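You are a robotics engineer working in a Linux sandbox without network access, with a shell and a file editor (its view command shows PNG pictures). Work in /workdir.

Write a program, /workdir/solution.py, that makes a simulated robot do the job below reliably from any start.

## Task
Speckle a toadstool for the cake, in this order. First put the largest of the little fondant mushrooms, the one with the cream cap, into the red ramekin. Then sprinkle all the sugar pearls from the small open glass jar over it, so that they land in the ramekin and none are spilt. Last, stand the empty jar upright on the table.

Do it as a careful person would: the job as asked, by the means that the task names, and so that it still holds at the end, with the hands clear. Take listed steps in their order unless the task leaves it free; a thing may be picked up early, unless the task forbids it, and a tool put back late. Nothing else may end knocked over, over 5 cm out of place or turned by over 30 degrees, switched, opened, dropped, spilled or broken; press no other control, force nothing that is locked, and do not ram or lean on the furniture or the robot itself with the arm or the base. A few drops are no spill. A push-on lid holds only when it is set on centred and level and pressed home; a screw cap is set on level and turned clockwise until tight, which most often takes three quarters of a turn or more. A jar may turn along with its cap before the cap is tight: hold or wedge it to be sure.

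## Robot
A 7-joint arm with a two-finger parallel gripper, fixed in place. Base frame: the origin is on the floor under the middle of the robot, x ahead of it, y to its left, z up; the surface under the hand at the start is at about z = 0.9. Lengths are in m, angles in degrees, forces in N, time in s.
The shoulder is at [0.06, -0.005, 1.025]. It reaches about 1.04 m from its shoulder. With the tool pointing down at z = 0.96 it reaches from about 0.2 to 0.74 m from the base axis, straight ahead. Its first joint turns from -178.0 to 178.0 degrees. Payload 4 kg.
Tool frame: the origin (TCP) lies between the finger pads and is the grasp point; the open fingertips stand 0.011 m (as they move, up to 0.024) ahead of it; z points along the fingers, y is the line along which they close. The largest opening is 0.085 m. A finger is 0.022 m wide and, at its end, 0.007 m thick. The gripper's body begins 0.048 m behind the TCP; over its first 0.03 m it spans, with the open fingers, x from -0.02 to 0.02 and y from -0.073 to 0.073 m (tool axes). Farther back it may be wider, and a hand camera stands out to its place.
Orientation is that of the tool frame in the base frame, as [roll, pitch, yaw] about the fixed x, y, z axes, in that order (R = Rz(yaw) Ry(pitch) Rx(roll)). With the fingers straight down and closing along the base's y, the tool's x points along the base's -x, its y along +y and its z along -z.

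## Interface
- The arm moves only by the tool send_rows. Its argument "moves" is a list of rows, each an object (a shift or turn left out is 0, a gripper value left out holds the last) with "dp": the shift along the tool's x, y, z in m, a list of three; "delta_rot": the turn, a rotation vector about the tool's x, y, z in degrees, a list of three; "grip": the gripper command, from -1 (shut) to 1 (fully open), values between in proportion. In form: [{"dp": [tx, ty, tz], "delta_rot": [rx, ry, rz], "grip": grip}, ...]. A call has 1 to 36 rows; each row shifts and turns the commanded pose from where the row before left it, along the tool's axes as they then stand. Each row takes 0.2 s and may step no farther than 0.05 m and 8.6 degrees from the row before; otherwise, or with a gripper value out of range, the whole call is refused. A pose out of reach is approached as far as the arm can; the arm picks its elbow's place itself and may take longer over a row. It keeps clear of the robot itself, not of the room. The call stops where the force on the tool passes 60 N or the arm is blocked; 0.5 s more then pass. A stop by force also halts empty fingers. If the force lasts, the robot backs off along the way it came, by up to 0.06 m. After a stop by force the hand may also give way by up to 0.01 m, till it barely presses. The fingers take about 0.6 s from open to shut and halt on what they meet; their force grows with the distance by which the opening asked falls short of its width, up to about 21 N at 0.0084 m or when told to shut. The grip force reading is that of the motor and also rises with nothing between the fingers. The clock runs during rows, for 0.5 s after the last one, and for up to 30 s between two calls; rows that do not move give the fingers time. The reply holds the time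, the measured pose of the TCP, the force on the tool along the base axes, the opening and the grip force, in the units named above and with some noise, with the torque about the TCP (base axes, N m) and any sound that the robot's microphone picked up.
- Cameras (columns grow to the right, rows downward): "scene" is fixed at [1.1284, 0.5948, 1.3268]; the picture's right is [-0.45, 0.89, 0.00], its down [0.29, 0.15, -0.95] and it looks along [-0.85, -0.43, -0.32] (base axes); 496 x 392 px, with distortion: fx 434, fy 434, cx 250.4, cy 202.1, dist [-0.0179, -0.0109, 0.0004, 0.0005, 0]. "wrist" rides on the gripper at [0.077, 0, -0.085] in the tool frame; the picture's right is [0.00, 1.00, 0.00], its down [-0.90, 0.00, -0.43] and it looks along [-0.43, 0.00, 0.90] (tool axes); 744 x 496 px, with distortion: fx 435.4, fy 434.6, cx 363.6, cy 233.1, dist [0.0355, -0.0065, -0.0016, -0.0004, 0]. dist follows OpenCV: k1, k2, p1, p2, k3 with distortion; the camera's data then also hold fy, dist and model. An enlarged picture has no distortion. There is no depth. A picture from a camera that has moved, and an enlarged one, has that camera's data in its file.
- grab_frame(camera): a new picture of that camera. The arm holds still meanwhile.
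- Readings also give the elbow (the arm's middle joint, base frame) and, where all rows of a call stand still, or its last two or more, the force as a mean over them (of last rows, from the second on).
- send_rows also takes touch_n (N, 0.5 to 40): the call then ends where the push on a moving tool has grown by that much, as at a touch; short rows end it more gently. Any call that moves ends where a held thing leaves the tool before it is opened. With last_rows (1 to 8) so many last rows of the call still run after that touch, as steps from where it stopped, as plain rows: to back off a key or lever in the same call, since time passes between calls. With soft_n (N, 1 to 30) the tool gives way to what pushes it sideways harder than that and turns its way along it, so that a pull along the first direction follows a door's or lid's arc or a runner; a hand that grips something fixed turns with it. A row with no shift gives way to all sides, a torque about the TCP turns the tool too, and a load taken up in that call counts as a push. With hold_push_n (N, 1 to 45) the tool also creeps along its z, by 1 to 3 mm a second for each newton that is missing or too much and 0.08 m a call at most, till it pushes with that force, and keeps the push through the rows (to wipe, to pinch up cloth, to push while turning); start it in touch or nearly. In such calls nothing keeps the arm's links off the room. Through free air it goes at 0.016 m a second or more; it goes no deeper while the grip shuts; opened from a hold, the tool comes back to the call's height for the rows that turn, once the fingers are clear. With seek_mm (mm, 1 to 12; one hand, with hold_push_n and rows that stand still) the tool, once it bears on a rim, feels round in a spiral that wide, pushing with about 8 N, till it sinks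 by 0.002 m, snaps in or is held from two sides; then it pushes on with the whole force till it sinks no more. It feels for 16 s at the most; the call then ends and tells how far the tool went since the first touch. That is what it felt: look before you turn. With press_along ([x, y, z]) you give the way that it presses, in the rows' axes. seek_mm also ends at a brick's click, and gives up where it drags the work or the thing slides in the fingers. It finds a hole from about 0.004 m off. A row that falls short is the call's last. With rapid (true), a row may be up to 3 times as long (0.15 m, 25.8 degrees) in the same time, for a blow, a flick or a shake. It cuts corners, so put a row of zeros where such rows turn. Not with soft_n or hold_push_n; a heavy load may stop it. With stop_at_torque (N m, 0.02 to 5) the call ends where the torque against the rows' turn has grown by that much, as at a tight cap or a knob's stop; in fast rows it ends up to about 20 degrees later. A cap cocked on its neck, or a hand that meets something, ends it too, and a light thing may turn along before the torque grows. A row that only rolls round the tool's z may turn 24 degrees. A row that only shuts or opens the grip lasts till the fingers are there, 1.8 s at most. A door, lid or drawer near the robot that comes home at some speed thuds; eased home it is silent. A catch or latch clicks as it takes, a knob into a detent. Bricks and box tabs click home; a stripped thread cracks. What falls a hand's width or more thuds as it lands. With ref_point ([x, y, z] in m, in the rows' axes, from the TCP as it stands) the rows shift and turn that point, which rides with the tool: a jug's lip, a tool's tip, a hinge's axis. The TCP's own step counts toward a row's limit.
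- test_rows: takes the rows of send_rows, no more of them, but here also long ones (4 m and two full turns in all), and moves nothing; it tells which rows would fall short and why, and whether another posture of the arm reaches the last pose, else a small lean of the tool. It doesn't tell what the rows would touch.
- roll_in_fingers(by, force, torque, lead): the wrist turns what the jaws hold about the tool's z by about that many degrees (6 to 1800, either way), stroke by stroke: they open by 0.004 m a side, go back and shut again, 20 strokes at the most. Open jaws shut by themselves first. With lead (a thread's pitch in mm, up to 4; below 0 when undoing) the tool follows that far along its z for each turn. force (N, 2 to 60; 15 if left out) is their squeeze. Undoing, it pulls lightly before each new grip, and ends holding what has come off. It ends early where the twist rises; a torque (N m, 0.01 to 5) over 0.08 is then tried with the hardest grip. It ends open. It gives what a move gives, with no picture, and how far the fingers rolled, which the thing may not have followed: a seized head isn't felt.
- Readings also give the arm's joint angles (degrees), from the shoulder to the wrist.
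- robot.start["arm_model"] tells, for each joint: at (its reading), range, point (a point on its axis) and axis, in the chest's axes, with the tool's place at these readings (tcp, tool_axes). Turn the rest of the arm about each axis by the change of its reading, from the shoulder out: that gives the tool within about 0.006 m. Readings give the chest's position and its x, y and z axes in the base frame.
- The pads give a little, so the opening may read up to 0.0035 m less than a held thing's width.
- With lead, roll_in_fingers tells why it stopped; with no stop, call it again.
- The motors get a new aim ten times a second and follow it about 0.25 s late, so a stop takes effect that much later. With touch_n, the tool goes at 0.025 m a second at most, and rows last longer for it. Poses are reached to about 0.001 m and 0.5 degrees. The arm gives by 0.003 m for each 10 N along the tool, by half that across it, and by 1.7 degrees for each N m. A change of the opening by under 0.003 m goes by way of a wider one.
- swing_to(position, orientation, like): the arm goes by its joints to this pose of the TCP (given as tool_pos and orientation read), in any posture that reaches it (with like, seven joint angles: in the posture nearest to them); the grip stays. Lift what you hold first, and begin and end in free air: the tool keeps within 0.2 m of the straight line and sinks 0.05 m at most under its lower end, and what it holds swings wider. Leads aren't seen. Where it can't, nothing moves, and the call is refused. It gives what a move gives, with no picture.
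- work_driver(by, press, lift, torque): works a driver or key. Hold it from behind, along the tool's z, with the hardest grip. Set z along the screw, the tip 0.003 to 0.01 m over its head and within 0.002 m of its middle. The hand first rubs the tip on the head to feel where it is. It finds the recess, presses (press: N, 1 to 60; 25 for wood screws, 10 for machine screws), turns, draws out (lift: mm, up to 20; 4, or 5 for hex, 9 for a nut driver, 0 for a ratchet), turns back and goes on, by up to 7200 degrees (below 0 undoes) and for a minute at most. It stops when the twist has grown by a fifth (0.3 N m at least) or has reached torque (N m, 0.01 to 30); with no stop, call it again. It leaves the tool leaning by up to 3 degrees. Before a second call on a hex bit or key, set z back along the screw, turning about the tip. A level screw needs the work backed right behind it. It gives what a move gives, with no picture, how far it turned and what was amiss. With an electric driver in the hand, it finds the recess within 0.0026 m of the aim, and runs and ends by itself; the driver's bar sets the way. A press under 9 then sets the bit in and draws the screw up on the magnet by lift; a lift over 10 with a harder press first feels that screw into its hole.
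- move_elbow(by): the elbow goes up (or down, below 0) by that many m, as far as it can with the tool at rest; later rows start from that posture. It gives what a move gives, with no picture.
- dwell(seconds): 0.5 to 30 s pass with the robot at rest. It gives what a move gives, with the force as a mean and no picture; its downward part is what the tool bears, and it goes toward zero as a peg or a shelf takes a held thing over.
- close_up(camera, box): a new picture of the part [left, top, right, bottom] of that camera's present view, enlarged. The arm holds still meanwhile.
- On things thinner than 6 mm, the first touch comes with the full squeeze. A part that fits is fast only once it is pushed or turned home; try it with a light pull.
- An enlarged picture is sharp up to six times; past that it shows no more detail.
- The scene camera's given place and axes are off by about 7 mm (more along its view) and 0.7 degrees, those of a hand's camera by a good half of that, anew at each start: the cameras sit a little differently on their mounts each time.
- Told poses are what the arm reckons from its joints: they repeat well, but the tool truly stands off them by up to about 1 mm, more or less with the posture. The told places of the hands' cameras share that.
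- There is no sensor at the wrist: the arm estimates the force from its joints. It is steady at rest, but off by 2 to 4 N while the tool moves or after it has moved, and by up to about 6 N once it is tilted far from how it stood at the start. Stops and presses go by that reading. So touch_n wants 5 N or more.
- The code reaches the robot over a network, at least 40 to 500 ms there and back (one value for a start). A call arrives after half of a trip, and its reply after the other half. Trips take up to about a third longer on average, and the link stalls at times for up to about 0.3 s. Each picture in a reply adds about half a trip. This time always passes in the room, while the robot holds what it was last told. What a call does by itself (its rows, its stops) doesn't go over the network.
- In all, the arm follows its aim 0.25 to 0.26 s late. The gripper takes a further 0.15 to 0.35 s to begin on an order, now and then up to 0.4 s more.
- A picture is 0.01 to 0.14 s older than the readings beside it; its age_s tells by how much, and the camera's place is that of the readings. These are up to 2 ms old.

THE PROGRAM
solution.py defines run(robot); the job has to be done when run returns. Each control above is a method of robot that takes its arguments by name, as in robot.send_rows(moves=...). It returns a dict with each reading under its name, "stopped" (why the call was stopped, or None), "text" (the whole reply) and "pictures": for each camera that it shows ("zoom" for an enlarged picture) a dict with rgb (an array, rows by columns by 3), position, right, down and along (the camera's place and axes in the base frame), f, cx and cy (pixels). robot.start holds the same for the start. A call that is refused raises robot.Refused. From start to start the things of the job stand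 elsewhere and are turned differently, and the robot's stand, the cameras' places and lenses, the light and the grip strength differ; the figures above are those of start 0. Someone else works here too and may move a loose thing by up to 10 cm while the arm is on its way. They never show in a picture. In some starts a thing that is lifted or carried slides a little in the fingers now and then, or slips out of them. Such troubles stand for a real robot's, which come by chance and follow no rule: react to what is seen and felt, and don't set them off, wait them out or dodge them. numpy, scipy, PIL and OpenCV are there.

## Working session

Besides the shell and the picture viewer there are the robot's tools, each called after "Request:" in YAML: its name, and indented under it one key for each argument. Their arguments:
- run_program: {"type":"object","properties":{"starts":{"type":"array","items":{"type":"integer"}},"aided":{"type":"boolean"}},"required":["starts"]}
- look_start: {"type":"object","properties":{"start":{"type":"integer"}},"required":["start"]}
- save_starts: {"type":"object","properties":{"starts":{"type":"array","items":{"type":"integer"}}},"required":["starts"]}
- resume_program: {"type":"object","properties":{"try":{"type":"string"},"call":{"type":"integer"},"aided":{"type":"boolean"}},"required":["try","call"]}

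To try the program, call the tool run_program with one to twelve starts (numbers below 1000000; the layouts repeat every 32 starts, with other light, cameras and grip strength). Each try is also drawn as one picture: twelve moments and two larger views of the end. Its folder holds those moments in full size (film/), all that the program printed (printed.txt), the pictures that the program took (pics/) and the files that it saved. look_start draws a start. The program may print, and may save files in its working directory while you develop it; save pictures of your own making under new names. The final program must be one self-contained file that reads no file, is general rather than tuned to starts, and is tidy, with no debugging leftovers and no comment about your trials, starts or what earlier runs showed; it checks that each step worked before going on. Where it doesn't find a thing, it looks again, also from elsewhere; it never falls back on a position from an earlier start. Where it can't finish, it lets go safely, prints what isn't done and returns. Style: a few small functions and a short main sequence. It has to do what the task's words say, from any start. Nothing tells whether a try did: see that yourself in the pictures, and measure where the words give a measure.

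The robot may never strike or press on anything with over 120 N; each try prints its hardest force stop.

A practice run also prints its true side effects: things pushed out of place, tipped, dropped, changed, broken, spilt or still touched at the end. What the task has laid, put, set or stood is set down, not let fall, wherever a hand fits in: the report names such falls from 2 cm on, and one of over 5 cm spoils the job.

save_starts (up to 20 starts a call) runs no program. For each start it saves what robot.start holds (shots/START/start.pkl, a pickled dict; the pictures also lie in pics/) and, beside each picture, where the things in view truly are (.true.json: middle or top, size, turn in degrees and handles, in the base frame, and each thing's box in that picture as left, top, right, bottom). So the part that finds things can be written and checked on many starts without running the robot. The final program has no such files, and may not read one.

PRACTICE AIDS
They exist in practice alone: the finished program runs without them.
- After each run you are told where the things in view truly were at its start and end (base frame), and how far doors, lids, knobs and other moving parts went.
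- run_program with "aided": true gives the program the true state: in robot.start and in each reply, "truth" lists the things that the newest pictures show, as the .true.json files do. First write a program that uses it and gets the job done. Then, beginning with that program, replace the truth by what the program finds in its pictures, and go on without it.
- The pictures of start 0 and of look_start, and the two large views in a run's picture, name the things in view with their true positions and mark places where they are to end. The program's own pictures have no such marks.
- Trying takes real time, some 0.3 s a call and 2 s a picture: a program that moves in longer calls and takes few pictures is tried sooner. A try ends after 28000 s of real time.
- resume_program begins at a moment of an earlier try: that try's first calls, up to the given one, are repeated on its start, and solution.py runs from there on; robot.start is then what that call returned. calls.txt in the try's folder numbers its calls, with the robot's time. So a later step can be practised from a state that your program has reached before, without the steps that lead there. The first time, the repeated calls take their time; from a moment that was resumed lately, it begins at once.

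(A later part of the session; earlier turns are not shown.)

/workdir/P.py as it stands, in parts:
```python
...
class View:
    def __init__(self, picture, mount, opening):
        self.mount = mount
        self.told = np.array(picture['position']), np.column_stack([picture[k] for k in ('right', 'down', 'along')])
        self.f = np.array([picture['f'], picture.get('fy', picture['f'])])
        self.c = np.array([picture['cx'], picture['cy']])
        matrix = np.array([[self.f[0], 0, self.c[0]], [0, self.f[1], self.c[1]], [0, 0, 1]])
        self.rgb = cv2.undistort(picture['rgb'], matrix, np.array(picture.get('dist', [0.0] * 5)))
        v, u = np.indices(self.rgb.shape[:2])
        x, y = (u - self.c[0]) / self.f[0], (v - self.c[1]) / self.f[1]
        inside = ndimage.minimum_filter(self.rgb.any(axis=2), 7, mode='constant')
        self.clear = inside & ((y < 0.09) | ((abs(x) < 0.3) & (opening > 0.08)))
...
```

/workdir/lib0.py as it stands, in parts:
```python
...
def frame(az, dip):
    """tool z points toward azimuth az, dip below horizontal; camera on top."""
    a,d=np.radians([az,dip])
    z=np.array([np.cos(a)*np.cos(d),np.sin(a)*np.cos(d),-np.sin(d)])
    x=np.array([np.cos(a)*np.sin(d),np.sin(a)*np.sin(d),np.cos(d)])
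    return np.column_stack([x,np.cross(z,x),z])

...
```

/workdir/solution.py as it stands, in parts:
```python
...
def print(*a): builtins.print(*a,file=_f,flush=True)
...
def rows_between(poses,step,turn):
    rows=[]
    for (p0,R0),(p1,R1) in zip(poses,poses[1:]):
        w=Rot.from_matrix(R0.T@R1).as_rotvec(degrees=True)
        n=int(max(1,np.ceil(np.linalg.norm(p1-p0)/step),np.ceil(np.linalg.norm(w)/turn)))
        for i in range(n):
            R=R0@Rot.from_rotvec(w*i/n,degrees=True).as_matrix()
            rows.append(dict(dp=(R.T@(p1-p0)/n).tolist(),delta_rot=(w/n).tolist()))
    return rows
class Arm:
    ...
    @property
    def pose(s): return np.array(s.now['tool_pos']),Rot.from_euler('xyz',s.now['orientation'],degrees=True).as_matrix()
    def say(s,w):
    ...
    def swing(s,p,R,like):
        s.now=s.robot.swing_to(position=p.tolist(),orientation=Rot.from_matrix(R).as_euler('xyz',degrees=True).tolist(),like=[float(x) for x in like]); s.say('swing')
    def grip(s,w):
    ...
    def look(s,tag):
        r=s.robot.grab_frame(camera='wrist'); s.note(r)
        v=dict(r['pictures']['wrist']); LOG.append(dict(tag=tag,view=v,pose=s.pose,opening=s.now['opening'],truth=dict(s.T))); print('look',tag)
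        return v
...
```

View /workdir/v/a.png

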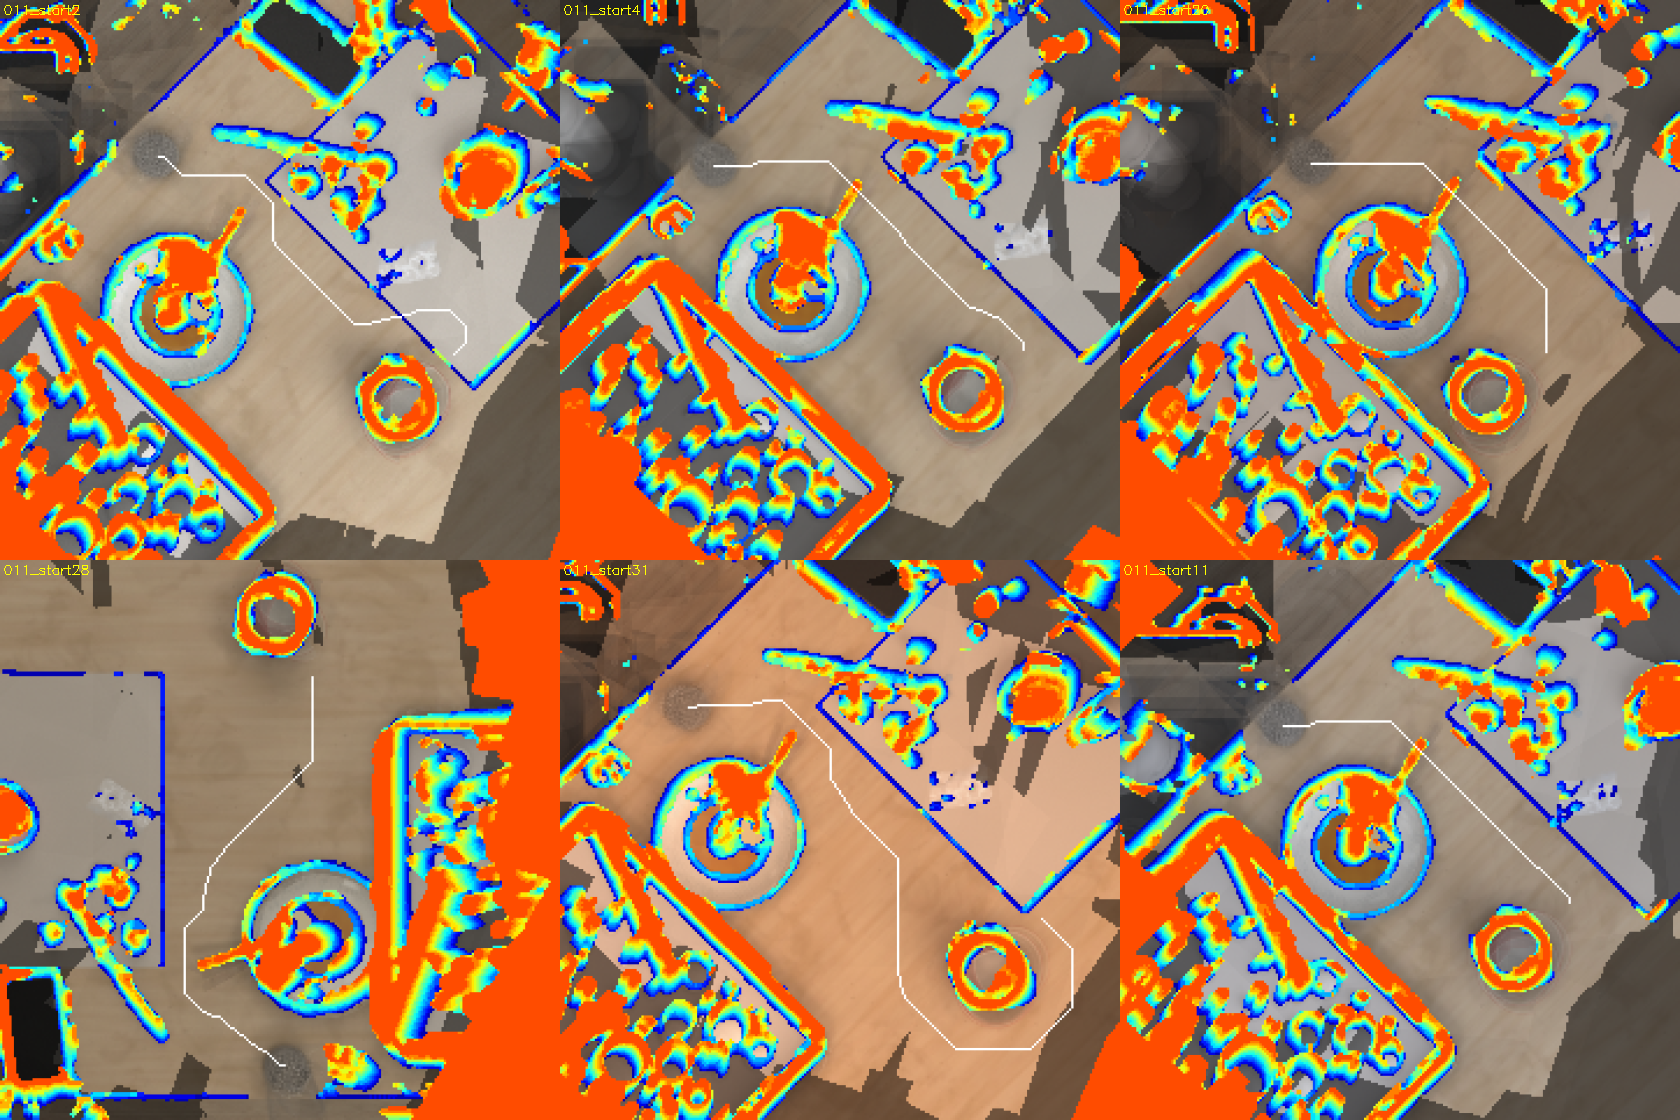

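```bash
cd /workdir && cat > main.py <<'E'
"""Put the cream mushroom in the ramekin, pour the sugar pearls over it, stand the empty jar down.

Everything is found with the wrist camera. A "spot" is the point on the table under a thing.
"""
import itertools
from collections import namedtuple

import cv2
import numpy as np
from scipy import ndimage, optimize, sparse
from scipy.spatial.transform import Rotation

TABLE = 0.9
UP = np.array([0.0, 0.0, 1.0])
SHOULDER = np.array([0.06, 0.0, TABLE])      # the first joint's axis, at table height
WORK_AREA = np.array([0.4, 0.0, TABLE]), 0.62  # middle and half width
LENS, LENS_DIP = np.array([0.077, 0.0, -0.085]), 25.5
FINGERTIP = 0.024                            # ahead of the TCP when nearly shut
RAMEKIN_RADIUS, RAMEKIN_HEIGHT, RAMEKIN_FLOOR = 0.045, 0.046, 0.008
JAR_RADIUS, JAR_HEIGHT, JAR_MOUTH, PEARL_LEVEL = 0.0295, 0.085, 0.025, 0.021
JAR_GRIP_HEIGHT, JAR_GRIP_DIP = 0.042, 30
CARRY_HEIGHT = 0.018                         # a jar that slips from here stays between the pads
MAP_CELL = 0.003
# Tilt of the jar, and its lip's place: before the ramekin's middle and above the table.
POUR = np.array([[0, 0.070, 0.106], [30, 0.042, 0.098], [60, 0.020, 0.087], [90, 0.012, 0.066],
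                 [110, 0.012, 0.060], [120, 0.012, 0.062], [132, 0.012, 0.072]])


class Trouble(Exception):
    """A step did not work out and has to be begun again."""


# ---------------------------------------------------------------- geometry

def unit(azimuth):
    return np.array([np.cos(np.radians(azimuth)), np.sin(np.radians(azimuth)), 0.0])


def bearing(point):
    return np.degrees(np.arctan2(point[1] - SHOULDER[1], point[0] - SHOULDER[0]))


def apart(a, b=SHOULDER):
    """Level distance, by default from the shoulder."""
    return np.linalg.norm((a - b)[..., :2], axis=-1)


def turned(axis, degrees):
    return Rotation.from_rotvec(axis * degrees, degrees=True).as_matrix()


def hand(azimuth, dip):
    """Tool axes with the fingers toward the azimuth, dipped below level, and the camera on top."""
    return turned(UP, azimuth) @ turned(unit(90), 90 + dip) @ np.diag([-1.0, -1.0, 1.0])


def camera_pose(eye, dip):
    axes = hand(bearing(eye), dip - LENS_DIP)
    return eye - axes @ LENS, axes


def lathe(*profile):
    """Points on a body of revolution, from (radius, height) pairs."""
    return np.array([r * unit(a) + z * UP for r, z in profile for a in range(0, 360, 6)])


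def grid(middle, half, cell):
    steps = np.arange(-round(half / cell), round(half / cell) + 1) * cell
    return middle + np.stack(np.broadcast_arrays(steps[None, :], steps[:, None], 0.0), axis=-1)


def rows_through(poses, step, turn):
    rows = []
    for (start, axes), (end, end_axes) in zip(poses, poses[1:]):
        twist = Rotation.from_matrix(axes.T @ end_axes).as_rotvec(degrees=True)
        count = int(np.ceil(max(1, np.linalg.norm(end - start) / step, np.linalg.norm(twist) / turn)))
        for i in range(count):
            shift = (axes @ turned(twist, i / count)).T @ (end - start)
            rows.append({"dp": (shift / count).tolist(), "delta_rot": (twist / count).tolist()})
    return rows


# ---------------------------------------------------------------- pictures

def blur(image, sigma):
    return cv2.GaussianBlur(image, (0, 0), sigma)


class Camera:
    """What is learnt about the wrist camera: its offset on the mount and the table's tints in it."""

    def __init__(self):
        self.mount, self.table_tints = np.zeros(6), np.zeros(3)

    def calibrate(self, views):
        """Make rays to the same mark meet, and meet on the table."""
        self.table_tints += np.median(np.vstack([v.tints()[v.clear][::20] for v in views]), axis=0)
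        pairs = [shared_marks(a, b) for a, b in itertools.combinations(views, 2)
                 if apart(a.pose[0], b.pose[0]) < 0.3]

        def misfit(mount):
            self.mount = mount
            prior = np.repeat(mount * [0.1, 0.1, 0.1, 0.05, 0.05, 0.05], 30)
            return np.concatenate([prior] + [ray_misfit(*pair) for pair in pairs if pair])

        for scale in (0.002, 0.0005):
            self.mount = optimize.least_squares(misfit, self.mount, loss="cauchy", f_scale=scale,
                                                x_scale=0.003).x


class View:
    """An undistorted wrist picture; `clear` is the part that the fingers do not hide."""

    def __init__(self, picture, camera, opening):
        self.camera = camera
        self.told = (np.array(picture["position"]),
                     np.column_stack([picture[k] for k in ("right", "down", "along")]))
        self.f = np.array([picture["f"], picture.get("fy", picture["f"])])
        self.c = np.array([picture["cx"], picture["cy"]])
        matrix = np.array([[self.f[0], 0, self.c[0]], [0, self.f[1], self.c[1]], [0, 0, 1]])
        rgb = cv2.undistort(picture["rgb"], matrix, np.array(picture.get("dist", [0.0] * 5)))
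        self.logs = np.log(rgb + np.float32(8))
        self.grey = self.logs.mean(axis=2)
        x, y = np.meshgrid(*[(np.arange(rgb.shape[1 - i]) - self.c[i]) / self.f[i] for i in (0, 1)])
        inside = ndimage.minimum_filter(rgb.any(axis=2), 11, mode="constant")
        self.clear = inside & ((y < 0.09) | ((abs(x) < 0.3) & (opening > 0.08)))

    @property
    def pose(self):
        (eye, axes), mount = self.told, self.camera.mount
        return eye + axes @ mount[:3], axes @ Rotation.from_rotvec(mount[3:]).as_matrix()

    def pixels(self, points):
        eye, axes = self.pose
        local = (points - eye) @ axes
        return np.float32(local[..., :2] / np.maximum(local[..., 2:], 1e-3) * self.f + self.c)

    def rays(self, pixels):
        return np.c_[(pixels - self.c) / self.f, np.ones(len(pixels))] @ self.pose[1].T

    def sample(self, image, points):
        return cv2.remap(np.float32(image), self.pixels(points), None, cv2.INTER_LINEAR)

    def tints(self):
        """How much redder, yellower and warmer than the table each pixel is."""
        weights = np.float32([[1, -1.5, 0.5], [-1.5, 2.5, -1], [1, 0, -1]])
        return blur(self.logs, 1) @ weights.T - np.float32(self.camera.table_tints)


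def shared_marks(a, b):
    """Pixels of the same patches of table in two views, or None."""
    points = grid(np.r_[(a.pose[0] + b.pose[0])[:2] / 2, TABLE], 0.25, 0.001)
    both = ndimage.minimum_filter(a.sample(a.clear, points) * b.sample(b.clear, points), 31, mode="constant")
    start = np.float32(np.argwhere(both[::14, ::14] > 0.9)[:, ::-1] * 14)
    if len(start) < 20:
        return None
    grains = []
    for view in (a, b):
        grey = view.sample(view.grey, points)
        detail = blur(grey, 1) - blur(grey, 4)
        grains.append(np.uint8(np.clip(128 + 40 * detail / np.sqrt(blur(detail ** 2, 5) + 4e-6), 0, 255)))
    there = cv2.calcOpticalFlowPyrLK(*grains, start, None, winSize=(31, 31), maxLevel=2)[0]
    back, _, error = cv2.calcOpticalFlowPyrLK(*grains[::-1], there, None, winSize=(31, 31), maxLevel=2)
    good = (np.linalg.norm(back - start, axis=1) < 0.3) & (error[:, 0] < 22)
    return a, b, *[view.pixels(points[0, 0] + 0.001 * np.pad(cells[good], [(0, 0), (0, 1)]))
                   for view, cells in ((a, start), (b, there))]


def ray_misfit(a, b, pixels_a, pixels_b):
    """The gaps between paired rays, and their weighted heights above the table where they cross."""
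    ray_a, ray_b, base = a.rays(pixels_a), b.rays(pixels_b), b.pose[0] - a.pose[0]
    normal = np.cross(ray_a, ray_b)
    size = np.linalg.norm(normal, axis=1)
    depth = np.sum(np.cross(base, ray_b) * normal, axis=1) / size ** 2
    return np.r_[normal @ base / size, 0.4 * (a.pose[0][2] + depth * ray_a[:, 2] - TABLE)]


def overlay(views, images, points):
    """The mean of the images at these points over the views that see them, and how many do."""
    total = sum(v.sample(np.dstack([image * v.clear, v.clear]), points) for v, image in zip(views, images))
    return total[..., 0] / np.maximum(total[..., 1], 1), total[..., 1]


# ---------------------------------------------------------------- finding things

def not_red(view):
    return -np.interp(view.tints()[..., 0], [0.05, 0.25], [0, 1])


def cream(view):
    _, yellow, warm = np.moveaxis(view.tints(), 2, 0)
    return np.interp(yellow, [0.015, 0.055], [0, 1]) * np.interp(warm, [-0.3, -0.2, 0.1, 0.2], [0, 1, 1, 0])


def speckle(view):
    """Grey, with pearl-sized detail in every direction."""
    eye, axes = view.pose
    per_mm = 0.001 * view.f[0] * max(-axes[2, 2], 0.5) / (eye[2] - TABLE - PEARL_LEVEL)
    gy, gx = np.gradient(blur(view.grey, 0.6 * per_mm) - blur(view.grey, 2 * per_mm))
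    xx, xy, yy = (blur(product, 2 * per_mm) for product in (gx * gx, gx * gy, gy * gy))
    weakest = np.sqrt(np.maximum(xx + yy - np.hypot(xx - yy, 2 * xy), 0)) * per_mm
    return np.interp(weakest, [0.009, 0.024], [0, 1]) * np.interp(view.tints()[..., 2], [-0.11, -0.05], [1, 0])


def lying_mushroom():
    """Cap and stem of the large mushroom as it rests on its side, the cap toward +x."""
    cap = lathe(*[(0.0148 * np.cos(a), 0.0095 + 0.006 * np.sin(a)) for a in np.radians(range(-75, 76, 25))])
    stem = lathe((0.005, -0.0175), (0.005, 0.0095))
    return [part @ turned(unit(90), 69).T + 0.0105 * UP for part in (cap, stem)]


# A thing shows as its feature inside its outline (to the depth `inner`) but not around it (`outer`).
Thing = namedtuple("Thing", "name feature parts height inner outer yaws")
MUSHROOM = Thing("the mushroom", cream, lying_mushroom(), 0.012, 1, 0.004, range(0, 360, 15))
RAMEKIN = Thing("the ramekin", not_red, [lathe((0.0422, 0.045))], 0.045, 0.004, 0.003, [0])
PEARLS = Thing("the jar of pearls", speckle, [lathe((0.025, 0.005), (0.025, 0.022))], 0.016, 1, 0.012, [0])


def template(thing, yaw, sight, cell):
    """The thing's outline as seen along `sight`, as a filter for a level map at its height."""
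    half = int((max(abs(part[:, :2]).max() for part in thing.parts) + 0.022) / cell)
    inside = np.zeros((2 * half + 1, 2 * half + 1), np.uint8)
    for part in thing.parts:
        points = part @ turned(UP, yaw).T
        flat = (points - (points[:, 2:] - thing.height) * sight / sight[2])[:, :2] / cell + half
        cv2.fillConvexPoly(inside, cv2.convexHull(np.int32(flat * 16)), 1, shift=4)
    plus = (inside == 1) & (ndimage.distance_transform_edt(inside) * cell <= thing.inner)
    minus = (inside == 0) & (ndimage.distance_transform_edt(1 - inside) * cell <= thing.outer)
    return np.float32(plus / plus.sum() - minus / minus.sum())


def locate(thing, views, spot, within, least, skip=()):
    """The thing's spot and yaw, searched coarsely and then finely; it must score at least `least`."""
    images, yaws = [thing.feature(v) for v in views], thing.yaws
    for half, cell in ((within, 0.0015), (0.004, 0.0005)):
        points = grid(spot + thing.height * UP, half + 0.06, cell)
        weights = [v.sample(v.clear, points[::20, ::20]).mean() + 1e-6 for v in views]
        sight = points.mean(axis=(0, 1)) - np.average([v.pose[0] for v in views], axis=0, weights=weights)
        shown = overlay(views, images, points)[0]
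        scores = np.array([cv2.filter2D(shown, -1, template(thing, yaw, sight, cell)) for yaw in yaws])
        scores *= np.all([apart(points, spot) <= half] + [apart(points, s) > 0.02 for s in skip], axis=0)
        best, row, column = np.unravel_index(scores.argmax(), scores.shape)
        spot, yaw = points[row, column] - thing.height * UP, yaws[best]
        yaws = yaw + np.arange(-12, 13, 3) if len(yaws) > 1 else yaws
    if scores.max() < least:
        raise Trouble(f"{thing.name} is not to be seen")
    return spot, yaw


def jar_stands(view, spot):
    """Whether the edge of a level mouth shows at the jar's height above the spot."""
    gy, gx = np.gradient(blur(view.grey, 1.2))
    edges = (gx + 1j * gy) ** 2 / (gx ** 2 + gy ** 2 + 0.004 ** 2)
    rims = grid(spot, 0.012, 0.0005).reshape(-1, 1, 3) + lathe((JAR_MOUTH, JAR_HEIGHT))
    along = np.angle(np.gradient(view.pixels(rims) @ [1, 1j], axis=1))
    seen = view.sample(blur(edges.real, 2), rims) + 1j * view.sample(blur(edges.imag, 2), rims)
    return -np.real(seen * np.exp(-2j * along)).mean(axis=1).min() > 0.25


def pearl_share(view, middle, radius):
    """How much of a level disc shows pearls."""
    points = grid(middle, radius, 0.001)
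    return view.sample(speckle(view), points)[apart(points, middle) <= radius].mean()


# ---------------------------------------------------------------- the way across the table

def widened(image, radius):
    size = 2 * round(radius / MAP_CELL) + 1
    return cv2.dilate(np.float32(image), cv2.getStructuringElement(cv2.MORPH_ELLIPSE, (size, size)))


class Ground:
    """A map of how high the clutter may stand, and of where there is room on the bare table."""

    def __init__(self, views, jar, ramekin):
        self.points = grid((jar + ramekin) / 2, apart(jar, ramekin) / 2 + 0.2, MAP_CELL)
        window = cv2.getStructuringElement(cv2.MORPH_ELLIPSE, (7, 7))
        shades = [blur(v.logs, 1.3) @ np.float32([[0.33, 0.33, 0.33], [1.5, 0, -1.5]]).T for v in views]
        edges = [cv2.morphologyEx(s, cv2.MORPH_GRADIENT, window).max(axis=2) > 0.1 for s in shades]
        self.height = np.zeros(self.points.shape[:2], np.float32)
        for level in np.arange(0, 0.05, 0.003):  # space is empty where the views see plain table through it
            share, count = overlay(views, edges, self.points + level * UP)
            self.height[(share > 0.78) | (count < 1)] = level
        self.height = cv2.medianBlur(self.height, 3)
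        self.height[(apart(self.points, jar) < 0.05) | (apart(self.points, ramekin) < 0.065)] = 0
        warmth = overlay(views, [v.tints()[..., 2] for v in views], self.points)[0]
        self.bare = widened((abs(warmth) > 0.1) | (self.height > 0.004), JAR_RADIUS + 0.008) == 0

    def cell(self, spot):
        return int(apart(self.points, spot).argmin())

    def route(self, start, goal, ramekin):
        """Places for the jar's base, a finger's width apart, along the way that lets it stay lowest."""
        height = np.maximum(self.height, RAMEKIN_HEIGHT * (apart(self.points, ramekin) < RAMEKIN_RADIUS))
        below = widened(height, JAR_RADIUS + 0.007)
        cells = cheapest_path(1 + blur(below, 2) / 0.02, self.cell(start), self.cell(goal))
        spots = ndimage.uniform_filter1d(self.points.reshape(-1, 3)[cells], 5, axis=0, mode="nearest")
        lift = np.maximum(below.flat[cells] + 0.012, CARRY_HEIGHT)
        steps = np.arange(len(cells))
        lift = (lift - 0.005 * np.maximum(abs(steps - steps[:, None]) - 2, 0)).max(axis=1)
        spots[0], spots[-1] = start, goal
        return list((spots + lift[:, None] * UP)[np.r_[steps[:-1:3], -1]])

    def way_back(self, way):
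        """The way backward as far as the first place with bare table under it, else to its start."""
        room = [i for i, base in enumerate(way) if self.bare.flat[self.cell(base)]]
        return way[max(room, default=0):][::-1]


def cheapest_path(cost, start, goal):
    index = np.arange(cost.size).reshape(cost.shape)
    links = [(index[:-1], index[1:], 1), (index[:, :-1], index[:, 1:], 1),
             (index[:-1, :-1], index[1:, 1:], 1.41), (index[:-1, 1:], index[1:, :-1], 1.41)]
    graph = sum(sparse.csr_matrix(((length * (cost.flat[a] + cost.flat[b])).ravel(), (a.ravel(), b.ravel())),
                                  (cost.size, cost.size)) for a, b, length in links)
    toward_goal = sparse.csgraph.dijkstra(graph, False, goal, return_predecessors=True)[1]
    path = [start]
    while path[-1] != goal:
        path.append(toward_goal[path[-1]])
    return path


# ---------------------------------------------------------------- the arm

class Arm:
    def __init__(self, robot):
        self.robot, self.now, self.camera = robot, robot.start, Camera()

    @property
    def pose(self):
        return (np.array(self.now["tool_pos"]),
                Rotation.from_euler("xyz", self.now["orientation"], degrees=True).as_matrix())

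    def go(self, *poses, step=0.04, turn=8, **options):
        """Move through the poses; tell why the arm stopped early, if it did."""
        rows = rows_through([self.pose, *poses], step, turn)
        for first in range(0, len(rows), 36):
            self.now = self.robot.send_rows(moves=rows[first:first + 36], **options)
            if self.now["stopped"]:
                return self.now["stopped"]
        return None

    def reach(self, *poses, **options):
        """Move through the poses and insist on arriving."""
        stopped = self.go(*poses, **options)
        if stopped or np.linalg.norm(self.pose[0] - poses[-1][0]) > 0.008:
            raise Trouble(stopped or "the arm does not reach that far")

    def swing(self, pose, like):
        angles = Rotation.from_matrix(pose[1]).as_euler("xyz", degrees=True)
        try:
            self.now = self.robot.swing_to(position=pose[0].tolist(), orientation=angles.tolist(),
                                           like=[float(angle) for angle in like])
        except self.robot.Refused:
            self.go(pose)

    def grip(self, width):
        self.now = self.robot.send_rows(moves=[{"grip": float(np.clip(2 * width / 0.085 - 1, -1, 1))}])
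        return self.now["opening"]

    def back_off(self, distance):
        position, axes = self.pose
        self.go((position - distance * axes[:, 2], axes), step=0.02)

    def rise(self):
        """Get well above everything on the table."""
        position, axes = self.pose
        if position[2] < TABLE + 0.2:
            inward = SHOULDER + min(apart(position), 0.6) * unit(bearing(position))
            self.go((position + 0.04 * UP, axes), (inward + 0.25 * UP, axes))

    def look(self):
        picture = self.robot.grab_frame(camera="wrist")["pictures"]["wrist"]
        return View(picture, self.camera, self.now["opening"])

    def look_from(self, eye, dip):
        self.rise()
        self.swing(camera_pose(eye, dip), [bearing(eye), 10, 0, 90, 0, 60, 0])
        return self.look()

    def survey(self, rings, attempt):
        """Pictures from arcs above the table; later attempts sweep wider, from other places."""
        spread, views = 45 + 10 * min(attempt, 3), []
        for ring, radius in enumerate(np.linspace(0.25, 0.63, rings)):
            count = round(1.8 + radius * spread / 10)
            for azimuth in np.linspace(spread, -spread, count)[::(-1) ** ring]:
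                eye = SHOULDER + radius * unit(azimuth) + 0.38 * UP
                dip = np.interp(radius, [0.25, 0.5, 0.63], [98, 92, 78])
                if views:
                    self.go(camera_pose(eye, dip), step=0.048)
                views.append(self.look() if views else self.look_from(eye, dip))
        return views


def close_in(arm, thing, found, stand_off, least):
    """Go to the pose `stand_off(spot, yaw)` and look, until the thing is where it was expected."""
    for _ in range(4):
        arm.reach(stand_off(*found), step=0.03)
        expected, found = found[0], locate(thing, [arm.look()], found[0], 0.12, least)
        if apart(found[0], expected) < 0.006:
            return found
    raise Trouble(f"{thing.name} does not stay in one place")


# ---------------------------------------------------------------- the mushroom

def stem_grasp(spot, yaw, above=0.0):
    """The pose, fingers down, that pinches the stem well clear of the cap."""
    heading = yaw if unit(yaw) @ unit(bearing(spot)) > 0 else yaw + 180
    return spot - 0.014 * unit(yaw) + (FINGERTIP + 0.003 + above) * UP, hand(heading, 90)


def pick_mushroom(arm, spot, yaw):
    """Pinch it lightly, since fondant dents, and lift it. Gives its points in the tool frame."""
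    arm.grip(0.026)
    arm.reach(stem_grasp(spot, yaw, 0.025), step=0.02)
    arm.reach(stem_grasp(spot, yaw), step=0.005, touch_n=7)
    position, axes = arm.pose
    arm.grip(0.0077)
    arm.reach(stem_grasp(spot, yaw, 0.08), step=0.015)
    if not 0.0083 < arm.now["opening"] < 0.014:
        raise Trouble("the mushroom is not in the fingers")
    return (np.vstack(MUSHROOM.parts) @ turned(UP, yaw).T + spot - position) @ axes


def in_ramekin(held, ramekin, back=0.0):
    """The pose that has the held points just above the ramekin's floor, the fingers clear of its rim."""
    axes = hand(bearing(ramekin), np.interp(apart(ramekin), [0.6, 0.8], [90, 65]))
    points = np.vstack([held, [[0.011, 0, FINGERTIP], [-0.011, 0, FINGERTIP], [0, 0, -0.03]]]) @ axes.T
    middle = (points.min(axis=0) + points.max(axis=0)) / 2
    offset = np.r_[-middle[:2], RAMEKIN_FLOOR + 0.003 - points[:, 2].min()]
    return ramekin + offset - back * axes[:, 2], axes


def place_mushroom(arm, held, ramekin):
    """Lay it in the ramekin and see that it lies there."""
    def over(spot, _):
        return in_ramekin(held, spot, 0.085)

    try:
        ramekin, _ = close_in(arm, RAMEKIN, (ramekin, 0), over, 0.3)
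    except Trouble:
        if arm.now["opening"] < 0.0083:
            raise
        ramekin, _ = close_in(arm, RAMEKIN, locate(RAMEKIN, arm.survey(4, 1), *WORK_AREA, 0.25), over, 0.3)
    arm.reach(in_ramekin(held, ramekin), step=0.01)
    arm.grip(0.02)
    arm.back_off(0.085)
    locate(MUSHROOM, [arm.look()], ramekin + RAMEKIN_FLOOR * UP, 0.03, 0.4)


def put_mushroom_in(arm, attempt, lookalikes):
    views = arm.survey(3 + min(attempt, 1), attempt)
    if attempt == 0:
        arm.camera.calibrate(views)
    ramekin, _ = locate(RAMEKIN, views, *WORK_AREA, 0.25)
    found = locate(MUSHROOM, views, *WORK_AREA, 0.4, lookalikes[-2:])
    if apart(found[0], ramekin) < 0.035:
        return
    lookalikes.append(found[0])
    spot, yaw = close_in(arm, MUSHROOM, found, lambda *at: stem_grasp(*at, 0.07), 0.7)
    lookalikes.pop()
    held = pick_mushroom(arm, spot, yaw)
    try:
        place_mushroom(arm, held, ramekin)
    except Trouble:
        if 0.0083 < arm.now["opening"] < 0.014:
            arm.back_off(0.06)
            arm.go(stem_grasp(spot, yaw, 0.08))
            arm.go(stem_grasp(spot, yaw), step=0.01, touch_n=7)
        raise


# ---------------------------------------------------------------- the jar

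class Jar:
    """The jar as the hand takes it: from the right (side 1) or left (-1), round its middle."""

    def __init__(self, arm, side):
        self.arm, self.side, self.slid = arm, side, np.zeros(3)

    def heading(self, base):
        return bearing(base) + self.side * np.interp(apart(base), [0.2, 0.5, 0.8], [105, 80, 45])

    def pose(self, base, heading=None, tilt=np.eye(3), back=0.0):
        """The tool's pose for a place of the jar's base; `slid` is the base's shift in the tool frame."""
        axes = tilt @ hand(self.heading(base) if heading is None else heading, JAR_GRIP_DIP)
        return base + JAR_GRIP_HEIGHT * tilt @ UP - axes @ (self.slid + back * UP), axes

    def held(self):
        return 0.05 < self.arm.now["opening"] < 0.064

    def approach(self, spot):
        """Swing the hand round beside the jar, the elbow high, and look."""
        position, axes = self.pose(spot + 0.08 * UP, back=0.14)
        wrist, side = position - 0.3 * axes[:, 2], self.side
        self.arm.swing((position, axes), [bearing(wrist) - 15 * side, 45, -25 * side, 100, -30 * side, 80, 140 * side])
        return close_in(self.arm, PEARLS, (spot, 0), lambda at, _: self.pose(at + 0.08 * UP, back=0.14), 0.5)[0]

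    def grasp(self, spot):
        """Take the jar and keep a picture of how the pearls sit in the hand. Gives its spot."""
        self.slid = np.zeros(3)
        spot, _ = close_in(self.arm, PEARLS, (spot, 0), lambda at, _: self.pose(at, back=0.085), 0.5)
        self.arm.reach(self.pose(spot), step=0.015)
        self.arm.grip(0)
        if not self.held():
            raise Trouble("the jar is not in the fingers")
        self.first = self.arm.look(), spot + PEARL_LEVEL * UP, self.arm.pose[1]
        return spot

    def sits_well(self, view):
        """Measure the slide in the fingers by the pearls' pattern; False if it is large or unknown."""
        first, pearls, axes = self.first
        pattern = first.sample(first.grey, grid(pearls, 0.015, 0.0003))
        fits = []
        for sunk in np.arange(-0.002, 0.0165, 0.001):
            points = grid(pearls - sunk * UP, 0.027, 0.0003)
            scores = cv2.matchTemplate(first.sample(view.grey, points), pattern, cv2.TM_CCOEFF_NORMED)
            row, column = np.add(np.unravel_index(scores.argmax(), scores.shape), len(pattern) // 2)
            fits.append((scores.max(), points[row, column] - pearls))
        score, shift = max(fits, key=lambda fit: fit[0])
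        if score < 0.5 or np.linalg.norm(shift) > 0.011:
            return False
        self.slid = shift @ axes * [1, 0, 1]
        return True

    def set_down(self):
        """Lower the jar until it touches, let go and draw back. Gives its spot."""
        position, axes = self.arm.pose
        if self.held():
            self.arm.go((np.r_[position[:2], TABLE + JAR_GRIP_HEIGHT - 0.01], axes), step=0.003, touch_n=6)
        self.arm.grip(0.085)
        self.arm.back_off(0.085)
        return np.r_[(position + axes @ self.slid)[:2], TABLE]

    def pour_azimuth(self, ramekin):
        return bearing(ramekin) + 108 * self.side

    def beside(self, ramekin):
        """The spot from which the pour begins."""
        return ramekin - (POUR[0, 1] + JAR_MOUTH) * unit(self.pour_azimuth(ramekin))

    def pour_pose(self, ramekin, angle):
        """The jar tipped forward by the angle; far out, the hand twists to stay within reach."""
        azimuth = self.pour_azimuth(ramekin)
        twist = self.side * np.interp(apart(ramekin), [0.5, 0.65, 0.75, 0.83], [0, 15, 30, 45])
        heading = np.interp(angle, [0, 60], [self.heading(self.beside(ramekin)), azimuth - twist])
        before, above = (np.interp(angle, POUR[:, 0], POUR[:, i]) for i in (1, 2))
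        tilt = turned(unit(azimuth + 90), angle)
        lip = ramekin - before * unit(azimuth) + above * UP
        return self.pose(lip - tilt @ (JAR_MOUTH * unit(azimuth) + JAR_HEIGHT * UP), heading, tilt)

    def tilt(self):
        upright = hand(0, JAR_GRIP_DIP).T @ UP
        return np.degrees(np.arccos(np.clip((self.arm.pose[1] @ upright)[2], -1, 1)))


def check_ramekin(view, ramekin):
    """Its fresh spot; Trouble if it has been moved."""
    spot, _ = locate(RAMEKIN, [view], ramekin, 0.03, 0.2)
    if apart(spot, ramekin) > 0.012:
        raise Trouble("the ramekin has been moved")
    return spot


def carry(arm, jar, way, ramekin, passed):
    """Carry the jar in short stages and look after each. False if it slips in the fingers."""
    for stage in [way[:1]] + [way[i:i + 4] for i in range(1, len(way), 4)]:
        arm.reach(*[jar.pose(base) for base in stage], step=0.014, turn=4)
        passed.extend(stage)
        view = arm.look()
        if not jar.sits_well(view):
            return False
        if view.sample(view.clear, ramekin + RAMEKIN.parts[0][None]).mean() > 0.7:
            check_ramekin(view, ramekin)
    return True


def pour(arm, jar, ramekin, steepest):
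    """Tip the jar slowly with its lip low over the ramekin, and bring it upright again."""
    try:
        arm.reach(*[jar.pour_pose(ramekin, angle) for angle in (0, 30, 60)], step=0.015, turn=5)
        ramekin = check_ramekin(arm.look(), ramekin)
        arm.reach(*[jar.pour_pose(ramekin, angle) for angle in (75, 90)], step=0.01, turn=4)
        arm.reach(*[jar.pour_pose(ramekin, angle) for angle in (100, 110, 120, steepest)], step=0.01, turn=1.2)
        arm.robot.dwell(seconds=1.0)
    finally:
        arm.go(*[jar.pour_pose(ramekin, angle) for angle in (120, 110, 90, 60, 30, 0) if angle < jar.tilt() + 1],
               step=0.02, turn=7)


def empty_jar(arm, jar, ramekin, back):
    """Pour, then look into the jar over the bare table at the end of the way back."""
    for steepest in (126, 132, 132):
        pour(arm, jar, ramekin, steepest)
        arm.reach(*[jar.pose(base) for base in back], step=0.02, turn=5)
        if pearl_share(arm.look(), back[-1] + 0.005 * UP, JAR_MOUTH) < 0.01:
            return
        arm.reach(*[jar.pose(base) for base in back[::-1]], step=0.02, turn=5)
    raise Trouble("some pearls stay in the jar")


def sprinkle_pearls(arm, attempt):
    """Fetch the jar, empty it over the ramekin and stand it down. Gives both their spots."""
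    views = arm.survey(5, attempt)
    ramekin, _ = locate(RAMEKIN, views, *WORK_AREA, 0.25)
    spot, _ = locate(PEARLS, views, *WORK_AREA, 0.5, [ramekin])
    ground = Ground(views, spot, ramekin)
    jar = Jar(arm, 1 if bearing(spot) < bearing(ramekin) + 15 else -1)
    spot, passed = jar.approach(spot), []
    try:
        for _ in range(8):
            way = ground.route(jar.grasp(spot), jar.beside(ramekin), ramekin)
            if carry(arm, jar, way, ramekin, passed):
                break
            spot = jar.set_down()
        else:
            raise Trouble("the jar keeps slipping")
        empty_jar(arm, jar, ramekin, ground.way_back(passed))
    except Trouble:
        if jar.held() and passed:
            arm.go(*[jar.pose(base) for base in ground.way_back(passed)], step=0.015, turn=4)
        jar.set_down()
        raise
    return ramekin, jar.set_down()


def check_result(arm, ramekin, jar_spot):
    """Look at the jar and into the ramekin, which also takes the hand clear of both."""
    stands = jar_stands(arm.look(), jar_spot)
    view = arm.look_from(ramekin - 0.1 * unit(bearing(ramekin)) + 0.32 * UP, 78)
    if not stands:
        print("Not confirmed: the empty jar standing upright.")
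    if pearl_share(view, ramekin + 0.015 * UP, 0.03) < 0.2:
        print("Not confirmed: the pearls lying in the ramekin.")


def persist(arm, step, *arguments):
    """Do a step, beginning again from a new look round if it goes wrong."""
    for attempt in range(5):
        try:
            return step(arm, attempt, *arguments)
        except Trouble as trouble:
            print(f"Attempt {attempt + 1}: {trouble}")
            if arm.now["opening"] < 0.02:
                arm.grip(0.026)
            if arm.pose[0][2] < TABLE + 0.07:
                arm.back_off(0.08)
            arm.rise()
            arm.grip(0.085)
    raise Trouble


def run(robot):
    arm = Arm(robot)
    undone = "the mushroom is not in the ramekin and the pearls are not poured"
    try:
        persist(arm, put_mushroom_in, [])
        undone = "the pearls are not all poured"
        arm.grip(0.085)
        check_result(arm, *persist(arm, sprinkle_pearls))
    except Trouble:
        print(f"Not done: {undone}.")
E
cat > harness.py <<'E'


# ======== development harness
import time as _time
_f=open('trace.txt','w')
def _p(*a): print(*a,file=_f,flush=True)
_N={'fondant mushroom':'M','ramekin':'K','open jar of sugar pearls':'J'}; _T={}
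def _note(r):
    for t in r.get('truth') or []:
        if t['name'] not in _N or t['size'][0]<0.033: continue
        n=_N[t['name']]; o=_T.get(n)
        if o is None or np.linalg.norm(np.subtract(o['centre'],t['centre']))>0.0009: _p('     TRUE',n,t['centre'],t['yaw'],t['tilt'])
        _T[n]=t
class _R:
    def __init__(s,r): s.r=r; s.start=r.start; s.Refused=r.Refused; s.n=0; _note(r.start)
    def __getattr__(s,k):
        def f(**kw):
            try: r=getattr(s.r,k)(**kw)
            except s.Refused as e: _p('REFUSED',k,e); raise
            s.n+=1
            if 'tool_pos' in r: _p(s.n,k[:5],len(kw.get('moves',[])),r['t'],r['tool_pos'],np.round(r['joint angles']).astype(int).tolist(),'op',r['opening'],r['grip_force'],r['ft_force'],(r['stopped'] or '')[:70],*[l[:150] for l in r['text'].splitlines() if 'sound' in l or 'reach' in l or 'heard' in l or 'thud' in l])
            else: _p(s.n,'look')
            _note(r); return r
        return f
def _spy(fn,name,show):
    def g(*a,**k):
        try: r=fn(*a,**k)
        except Trouble as e:
            tb=e.__traceback__.tb_next; _p('  >',name,'TROUBLE',e,show(a,None,tb.tb_frame.f_locals) if name=='locate' else ''); raise
        return r
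    return g
import sys as _sys
def _prof(frame,event,arg):
    if event!='return': return
    n=frame.f_code.co_name
    if n not in _SHOW or frame.f_globals is not globals(): return
    try: _p('  >',n,_SHOW[n](frame.f_locals,arg))
    except Exception as e: _p('  >',n,'?',repr(e)[:60])
def _err(L):
    t=_T.get({'the mushroom':'M','the ramekin':'K'}.get(L['thing'].name,'J'))
    return ' err '+str(np.round((L['spot']-t['centre'])[:2]*1000,1)) if t else ''
def _rel(L):
    if 'J' not in _T: return ''
    p,R=L['self'].arm.pose; d=np.array(_T['J']['centre'])-p; h=R[:,2]*[1,1,0]; h/=np.linalg.norm(h)
    return f" true rel {d@h*1000:.0f} {d[2]*1000:.0f} tilt {_T['J']['tilt']}"
_SHOW={'locate':lambda L,r:f"{L['thing'].name} n{len(L['views'])} score {L['scores'].max():.2f} {np.round(L['spot'],4)} yaw {L['yaw']}"+_err(L),
 'sits_well':lambda L,r:f"{r} ncc {L['score']:.2f} shift {np.round(L['shift']*1000,1)}"+_rel(L),
 'pearl_share':lambda L,r:f"{r:.4f}",
 'jar_stands':lambda L,r:f"{r} {-np.real(L['seen']*np.exp(-2j*L['along'])).mean(axis=1).min():.2f}",
 'calibrate':lambda L,r:f"{np.round(L['self'].mount[:3]*1000,1)} {np.round(np.degrees(L['self'].mount[3:]),2)} tints {np.round(L['self'].table_tints,2)}",
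 'route':lambda L,r:(_save(L,r),' '.join(str(int((b[2]-TABLE)*1000)) for b in r))[1],
 'way_back':lambda L,r:f"{len(r)} to {np.round(r[-1],3)}"}
def _save(L,r):
    g=L['self']; im=cv2.applyColorMap(np.uint8(L['height']/0.06*255),cv2.COLORMAP_JET); im[L['height']==0]=90; im[g.bare&(L['height']==0)]=150
    for b in r: im.reshape(-1,3)[g.cell(b)]=255
    cv2.imwrite('route.png',im)
_run=run
def run(robot):
    t=_time.process_time(); _sys.setprofile(_prof)
    try: _run(_R(robot))
    finally: _sys.setprofile(None); _p('cpu',_time.process_time()-t)
E
cat > mk.sh <<'E'
cd /workdir; cat main.py harness.py > solution.py
E
sh mk.sh; python3 -c "
import main,scipy.sparse as s; print(s.csgraph.dijkstra); print(main.hand(20,30).round(3)); import P; from scipy.spatial.transform import Rotation as Rot; import numpy as np
print((Rot.from_euler('ZY',[20,120],degrees=True).as_matrix()@np.diag([-1,-1,1.])).round(3))
for rings in(3,5): print([round(1.8+r*4.5) for r in np.linspace(.25,.63,rings)])"; wc -l main.py
```

```text
<cyfunction dijkstra at 0x7fa0aa66fdc0>
[[ 0.47   0.342  0.814]
 [ 0.171 -0.94   0.296]
 [ 0.866 -0.    -0.5  ]]
[[ 0.47   0.342  0.814]
 [ 0.171 -0.94   0.296]
 [ 0.866  0.    -0.5  ]]
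[3, 4, 5]
[3, 3, 4, 4, 5]
664 main.py
```

Request:
run_program:
  starts: [4,3]
  aided: true

```text
start 4: the program ran to its end; ended at 189 s after 124 calls; force stops 0; side effects: none; picture: runs/012_start4/film.png
truly, at the start (base frame, m): fondant mushroom middle [0.542, 0.062, 0.913], turned -150.0 degrees; ramekin middle [0.6, 0.369, 0.923], turned 98.0 degrees; open jar of sugar pearls middle [0.276, 0.073, 0.942], turned -54.0 degrees; work table top [0.544, 0.431, 0.9], turned 135.0 degrees; phone side button middle [0.502, -0.103, 0.905], slid to -0.0 (shut 0.0, open 0.001); phone middle [0.546, -0.118, 0.905], turned 128.0 degrees; fine paintbrush middle [0.526, 0.014, 0.904], turned -170.0 degrees; ganache lump middle [0.382, 0.16, 0.921], turned -173.0 degrees; chocolatey teaspoon middle [0.431, 0.15, 0.924], turned 119.0 degrees; icing lump middle [0.624, -0.135, 0.906], turned 74.0 degrees; fondant mushroom middle [0.58, 0.049, 0.907], turned 155.0 degrees; fondant mushroom middle [0.628, -0.01, 0.91], turned -21.0 degrees; white chocolate chunk middle [0.216, 0.144, 0.906], turned 147.0 degrees; icing spatula middle [0.638, -0.181, 0.907], turned 74.0 degrees; blue plunger middle [0.642, 0.042, 0.931], slid to -0.0 (shut 0.0, open 0.005); fondant mushroom middle [0.595, 0.083, 0.908], turned -39.0 degrees
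truly, at the end (base frame, m): fondant mushroom middle [0.602, 0.366, 0.921], turned -140.0 degrees; ramekin middle [0.6, 0.369, 0.923], turned 98.0 degrees; open jar of sugar pearls middle [0.676, 0.32, 0.942], turned -95.0 degrees; work table top [0.544, 0.431, 0.9], turned 135.0 degrees; chocolatey teaspoon middle [0.431, 0.15, 0.924], turned 119.0 degrees; paint plate middle [0.376, 0.23, 0.91], turned 135.0 degrees; ganache lump middle [0.382, 0.16, 0.921], turned -173.0 degrees; unpainted meringue drop middle [0.418, 0.468, 0.909], turned 144.0 degrees; unpainted meringue mushroom cap middle [0.333, 0.405, 0.91], turned 137.0 degrees; white chocolate button middle [0.617, 0.132, 0.904], turned 135.0 degrees; meringue stem middle [0.347, 0.452, 0.908], turned 137.0 degrees; cling film scrap middle [0.673, 0.167, 0.903], its own corners [[0.716, 0.183, 0.906], [0.639, 0.197, 0.901], [0.634, 0.149, 0.907], [0.707, 0.136, 0.907]], 92% lying open; unpainted meringue mushroom cap middle [0.415, 0.509, 0.91], turned 133.0 degrees; unpainted meringue mushroom cap middle [0.374, 0.485, 0.911], turned 139.0 degrees; white chocolate button middle [0.591, 0.106, 0.904], turned 135.0 degrees; white chocolate button middle [0.606, 0.103, 0.904], turned 135.0 degrees
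truly, parts that move: phone side button slides from 0 (shut) to 1 (open) mm: -0 at the start, -0 to -0 on the way, -0 at the end; blue plunger slides from 0 (shut) to 5 (open) mm: -0 at the start, -0 to -0 on the way, -0 at the end

start 3: the program ran to its end; ended at 618 s after 352 calls; force stops 0; side effects: none; picture: runs/012_start3/film.png
truly, at the start (base frame, m): fondant mushroom middle [0.506, 0.027, 0.913], turned -150.0 degrees; ramekin middle [0.697, 0.389, 0.923], turned -40.0 degrees; open jar of sugar pearls middle [0.269, 0.033, 0.942], turned -151.0 degrees; work table top [0.509, 0.396, 0.9], turned 135.0 degrees; wide paintbrush middle [0.214, 0.283, 0.909], turned 63.0 degrees; unpainted meringue drop middle [0.241, 0.305, 0.909], turned 146.0 degrees; unpainted meringue drop middle [0.224, 0.263, 0.91], turned 131.0 degrees; unpainted meringue drop middle [0.19, 0.304, 0.912], turned 143.0 degrees; unpainted meringue drop middle [0.222, 0.348, 0.909], turned 147.0 degrees; meringue stem middle [0.206, 0.356, 0.906], turned 139.0 degrees; unpainted meringue mushroom cap middle [0.297, 0.37, 0.91], turned 137.0 degrees; pink painted meringue drop middle [0.146, 0.304, 0.912], turned 131.0 degrees; unpainted meringue drop middle [0.153, 0.333, 0.91], turned 137.0 degrees; meringue stem middle [0.138, 0.276, 0.909], turned 141.0 degrees; unpainted meringue drop middle [0.243, 0.394, 0.908], turned 129.0 degrees; unpainted meringue drop middle [0.209, 0.404, 0.912], turned 123.0 degrees
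truly, at the end (base frame, m): fondant mushroom middle [0.702, 0.385, 0.921], turned -144.0 degrees; ramekin middle [0.697, 0.389, 0.923], turned -40.0 degrees; open jar of sugar pearls middle [0.655, 0.281, 0.942], turned -176.0 degrees; work table top [0.509, 0.396, 0.9], turned 135.0 degrees
truly, parts that move: phone side button slides from 0 (shut) to 1 (open) mm: -0 at the start, -0 to -0 on the way, -0 at the end; blue plunger slides from 0 (shut) to 5 (open) mm: -0 at the start, -0 to -0 on the way, -0 at the end
Attempt 1: some pearls stay in the jar
Attempt 2: the jar of pearls is not to be seen
Attempt 3: the jar of pearls is not to be seen
Attempt 4: the jar of pearls is not to be seen
Attempt 5: the jar of pearls is not to be seen
Not done: the pearls are not all poured.
```

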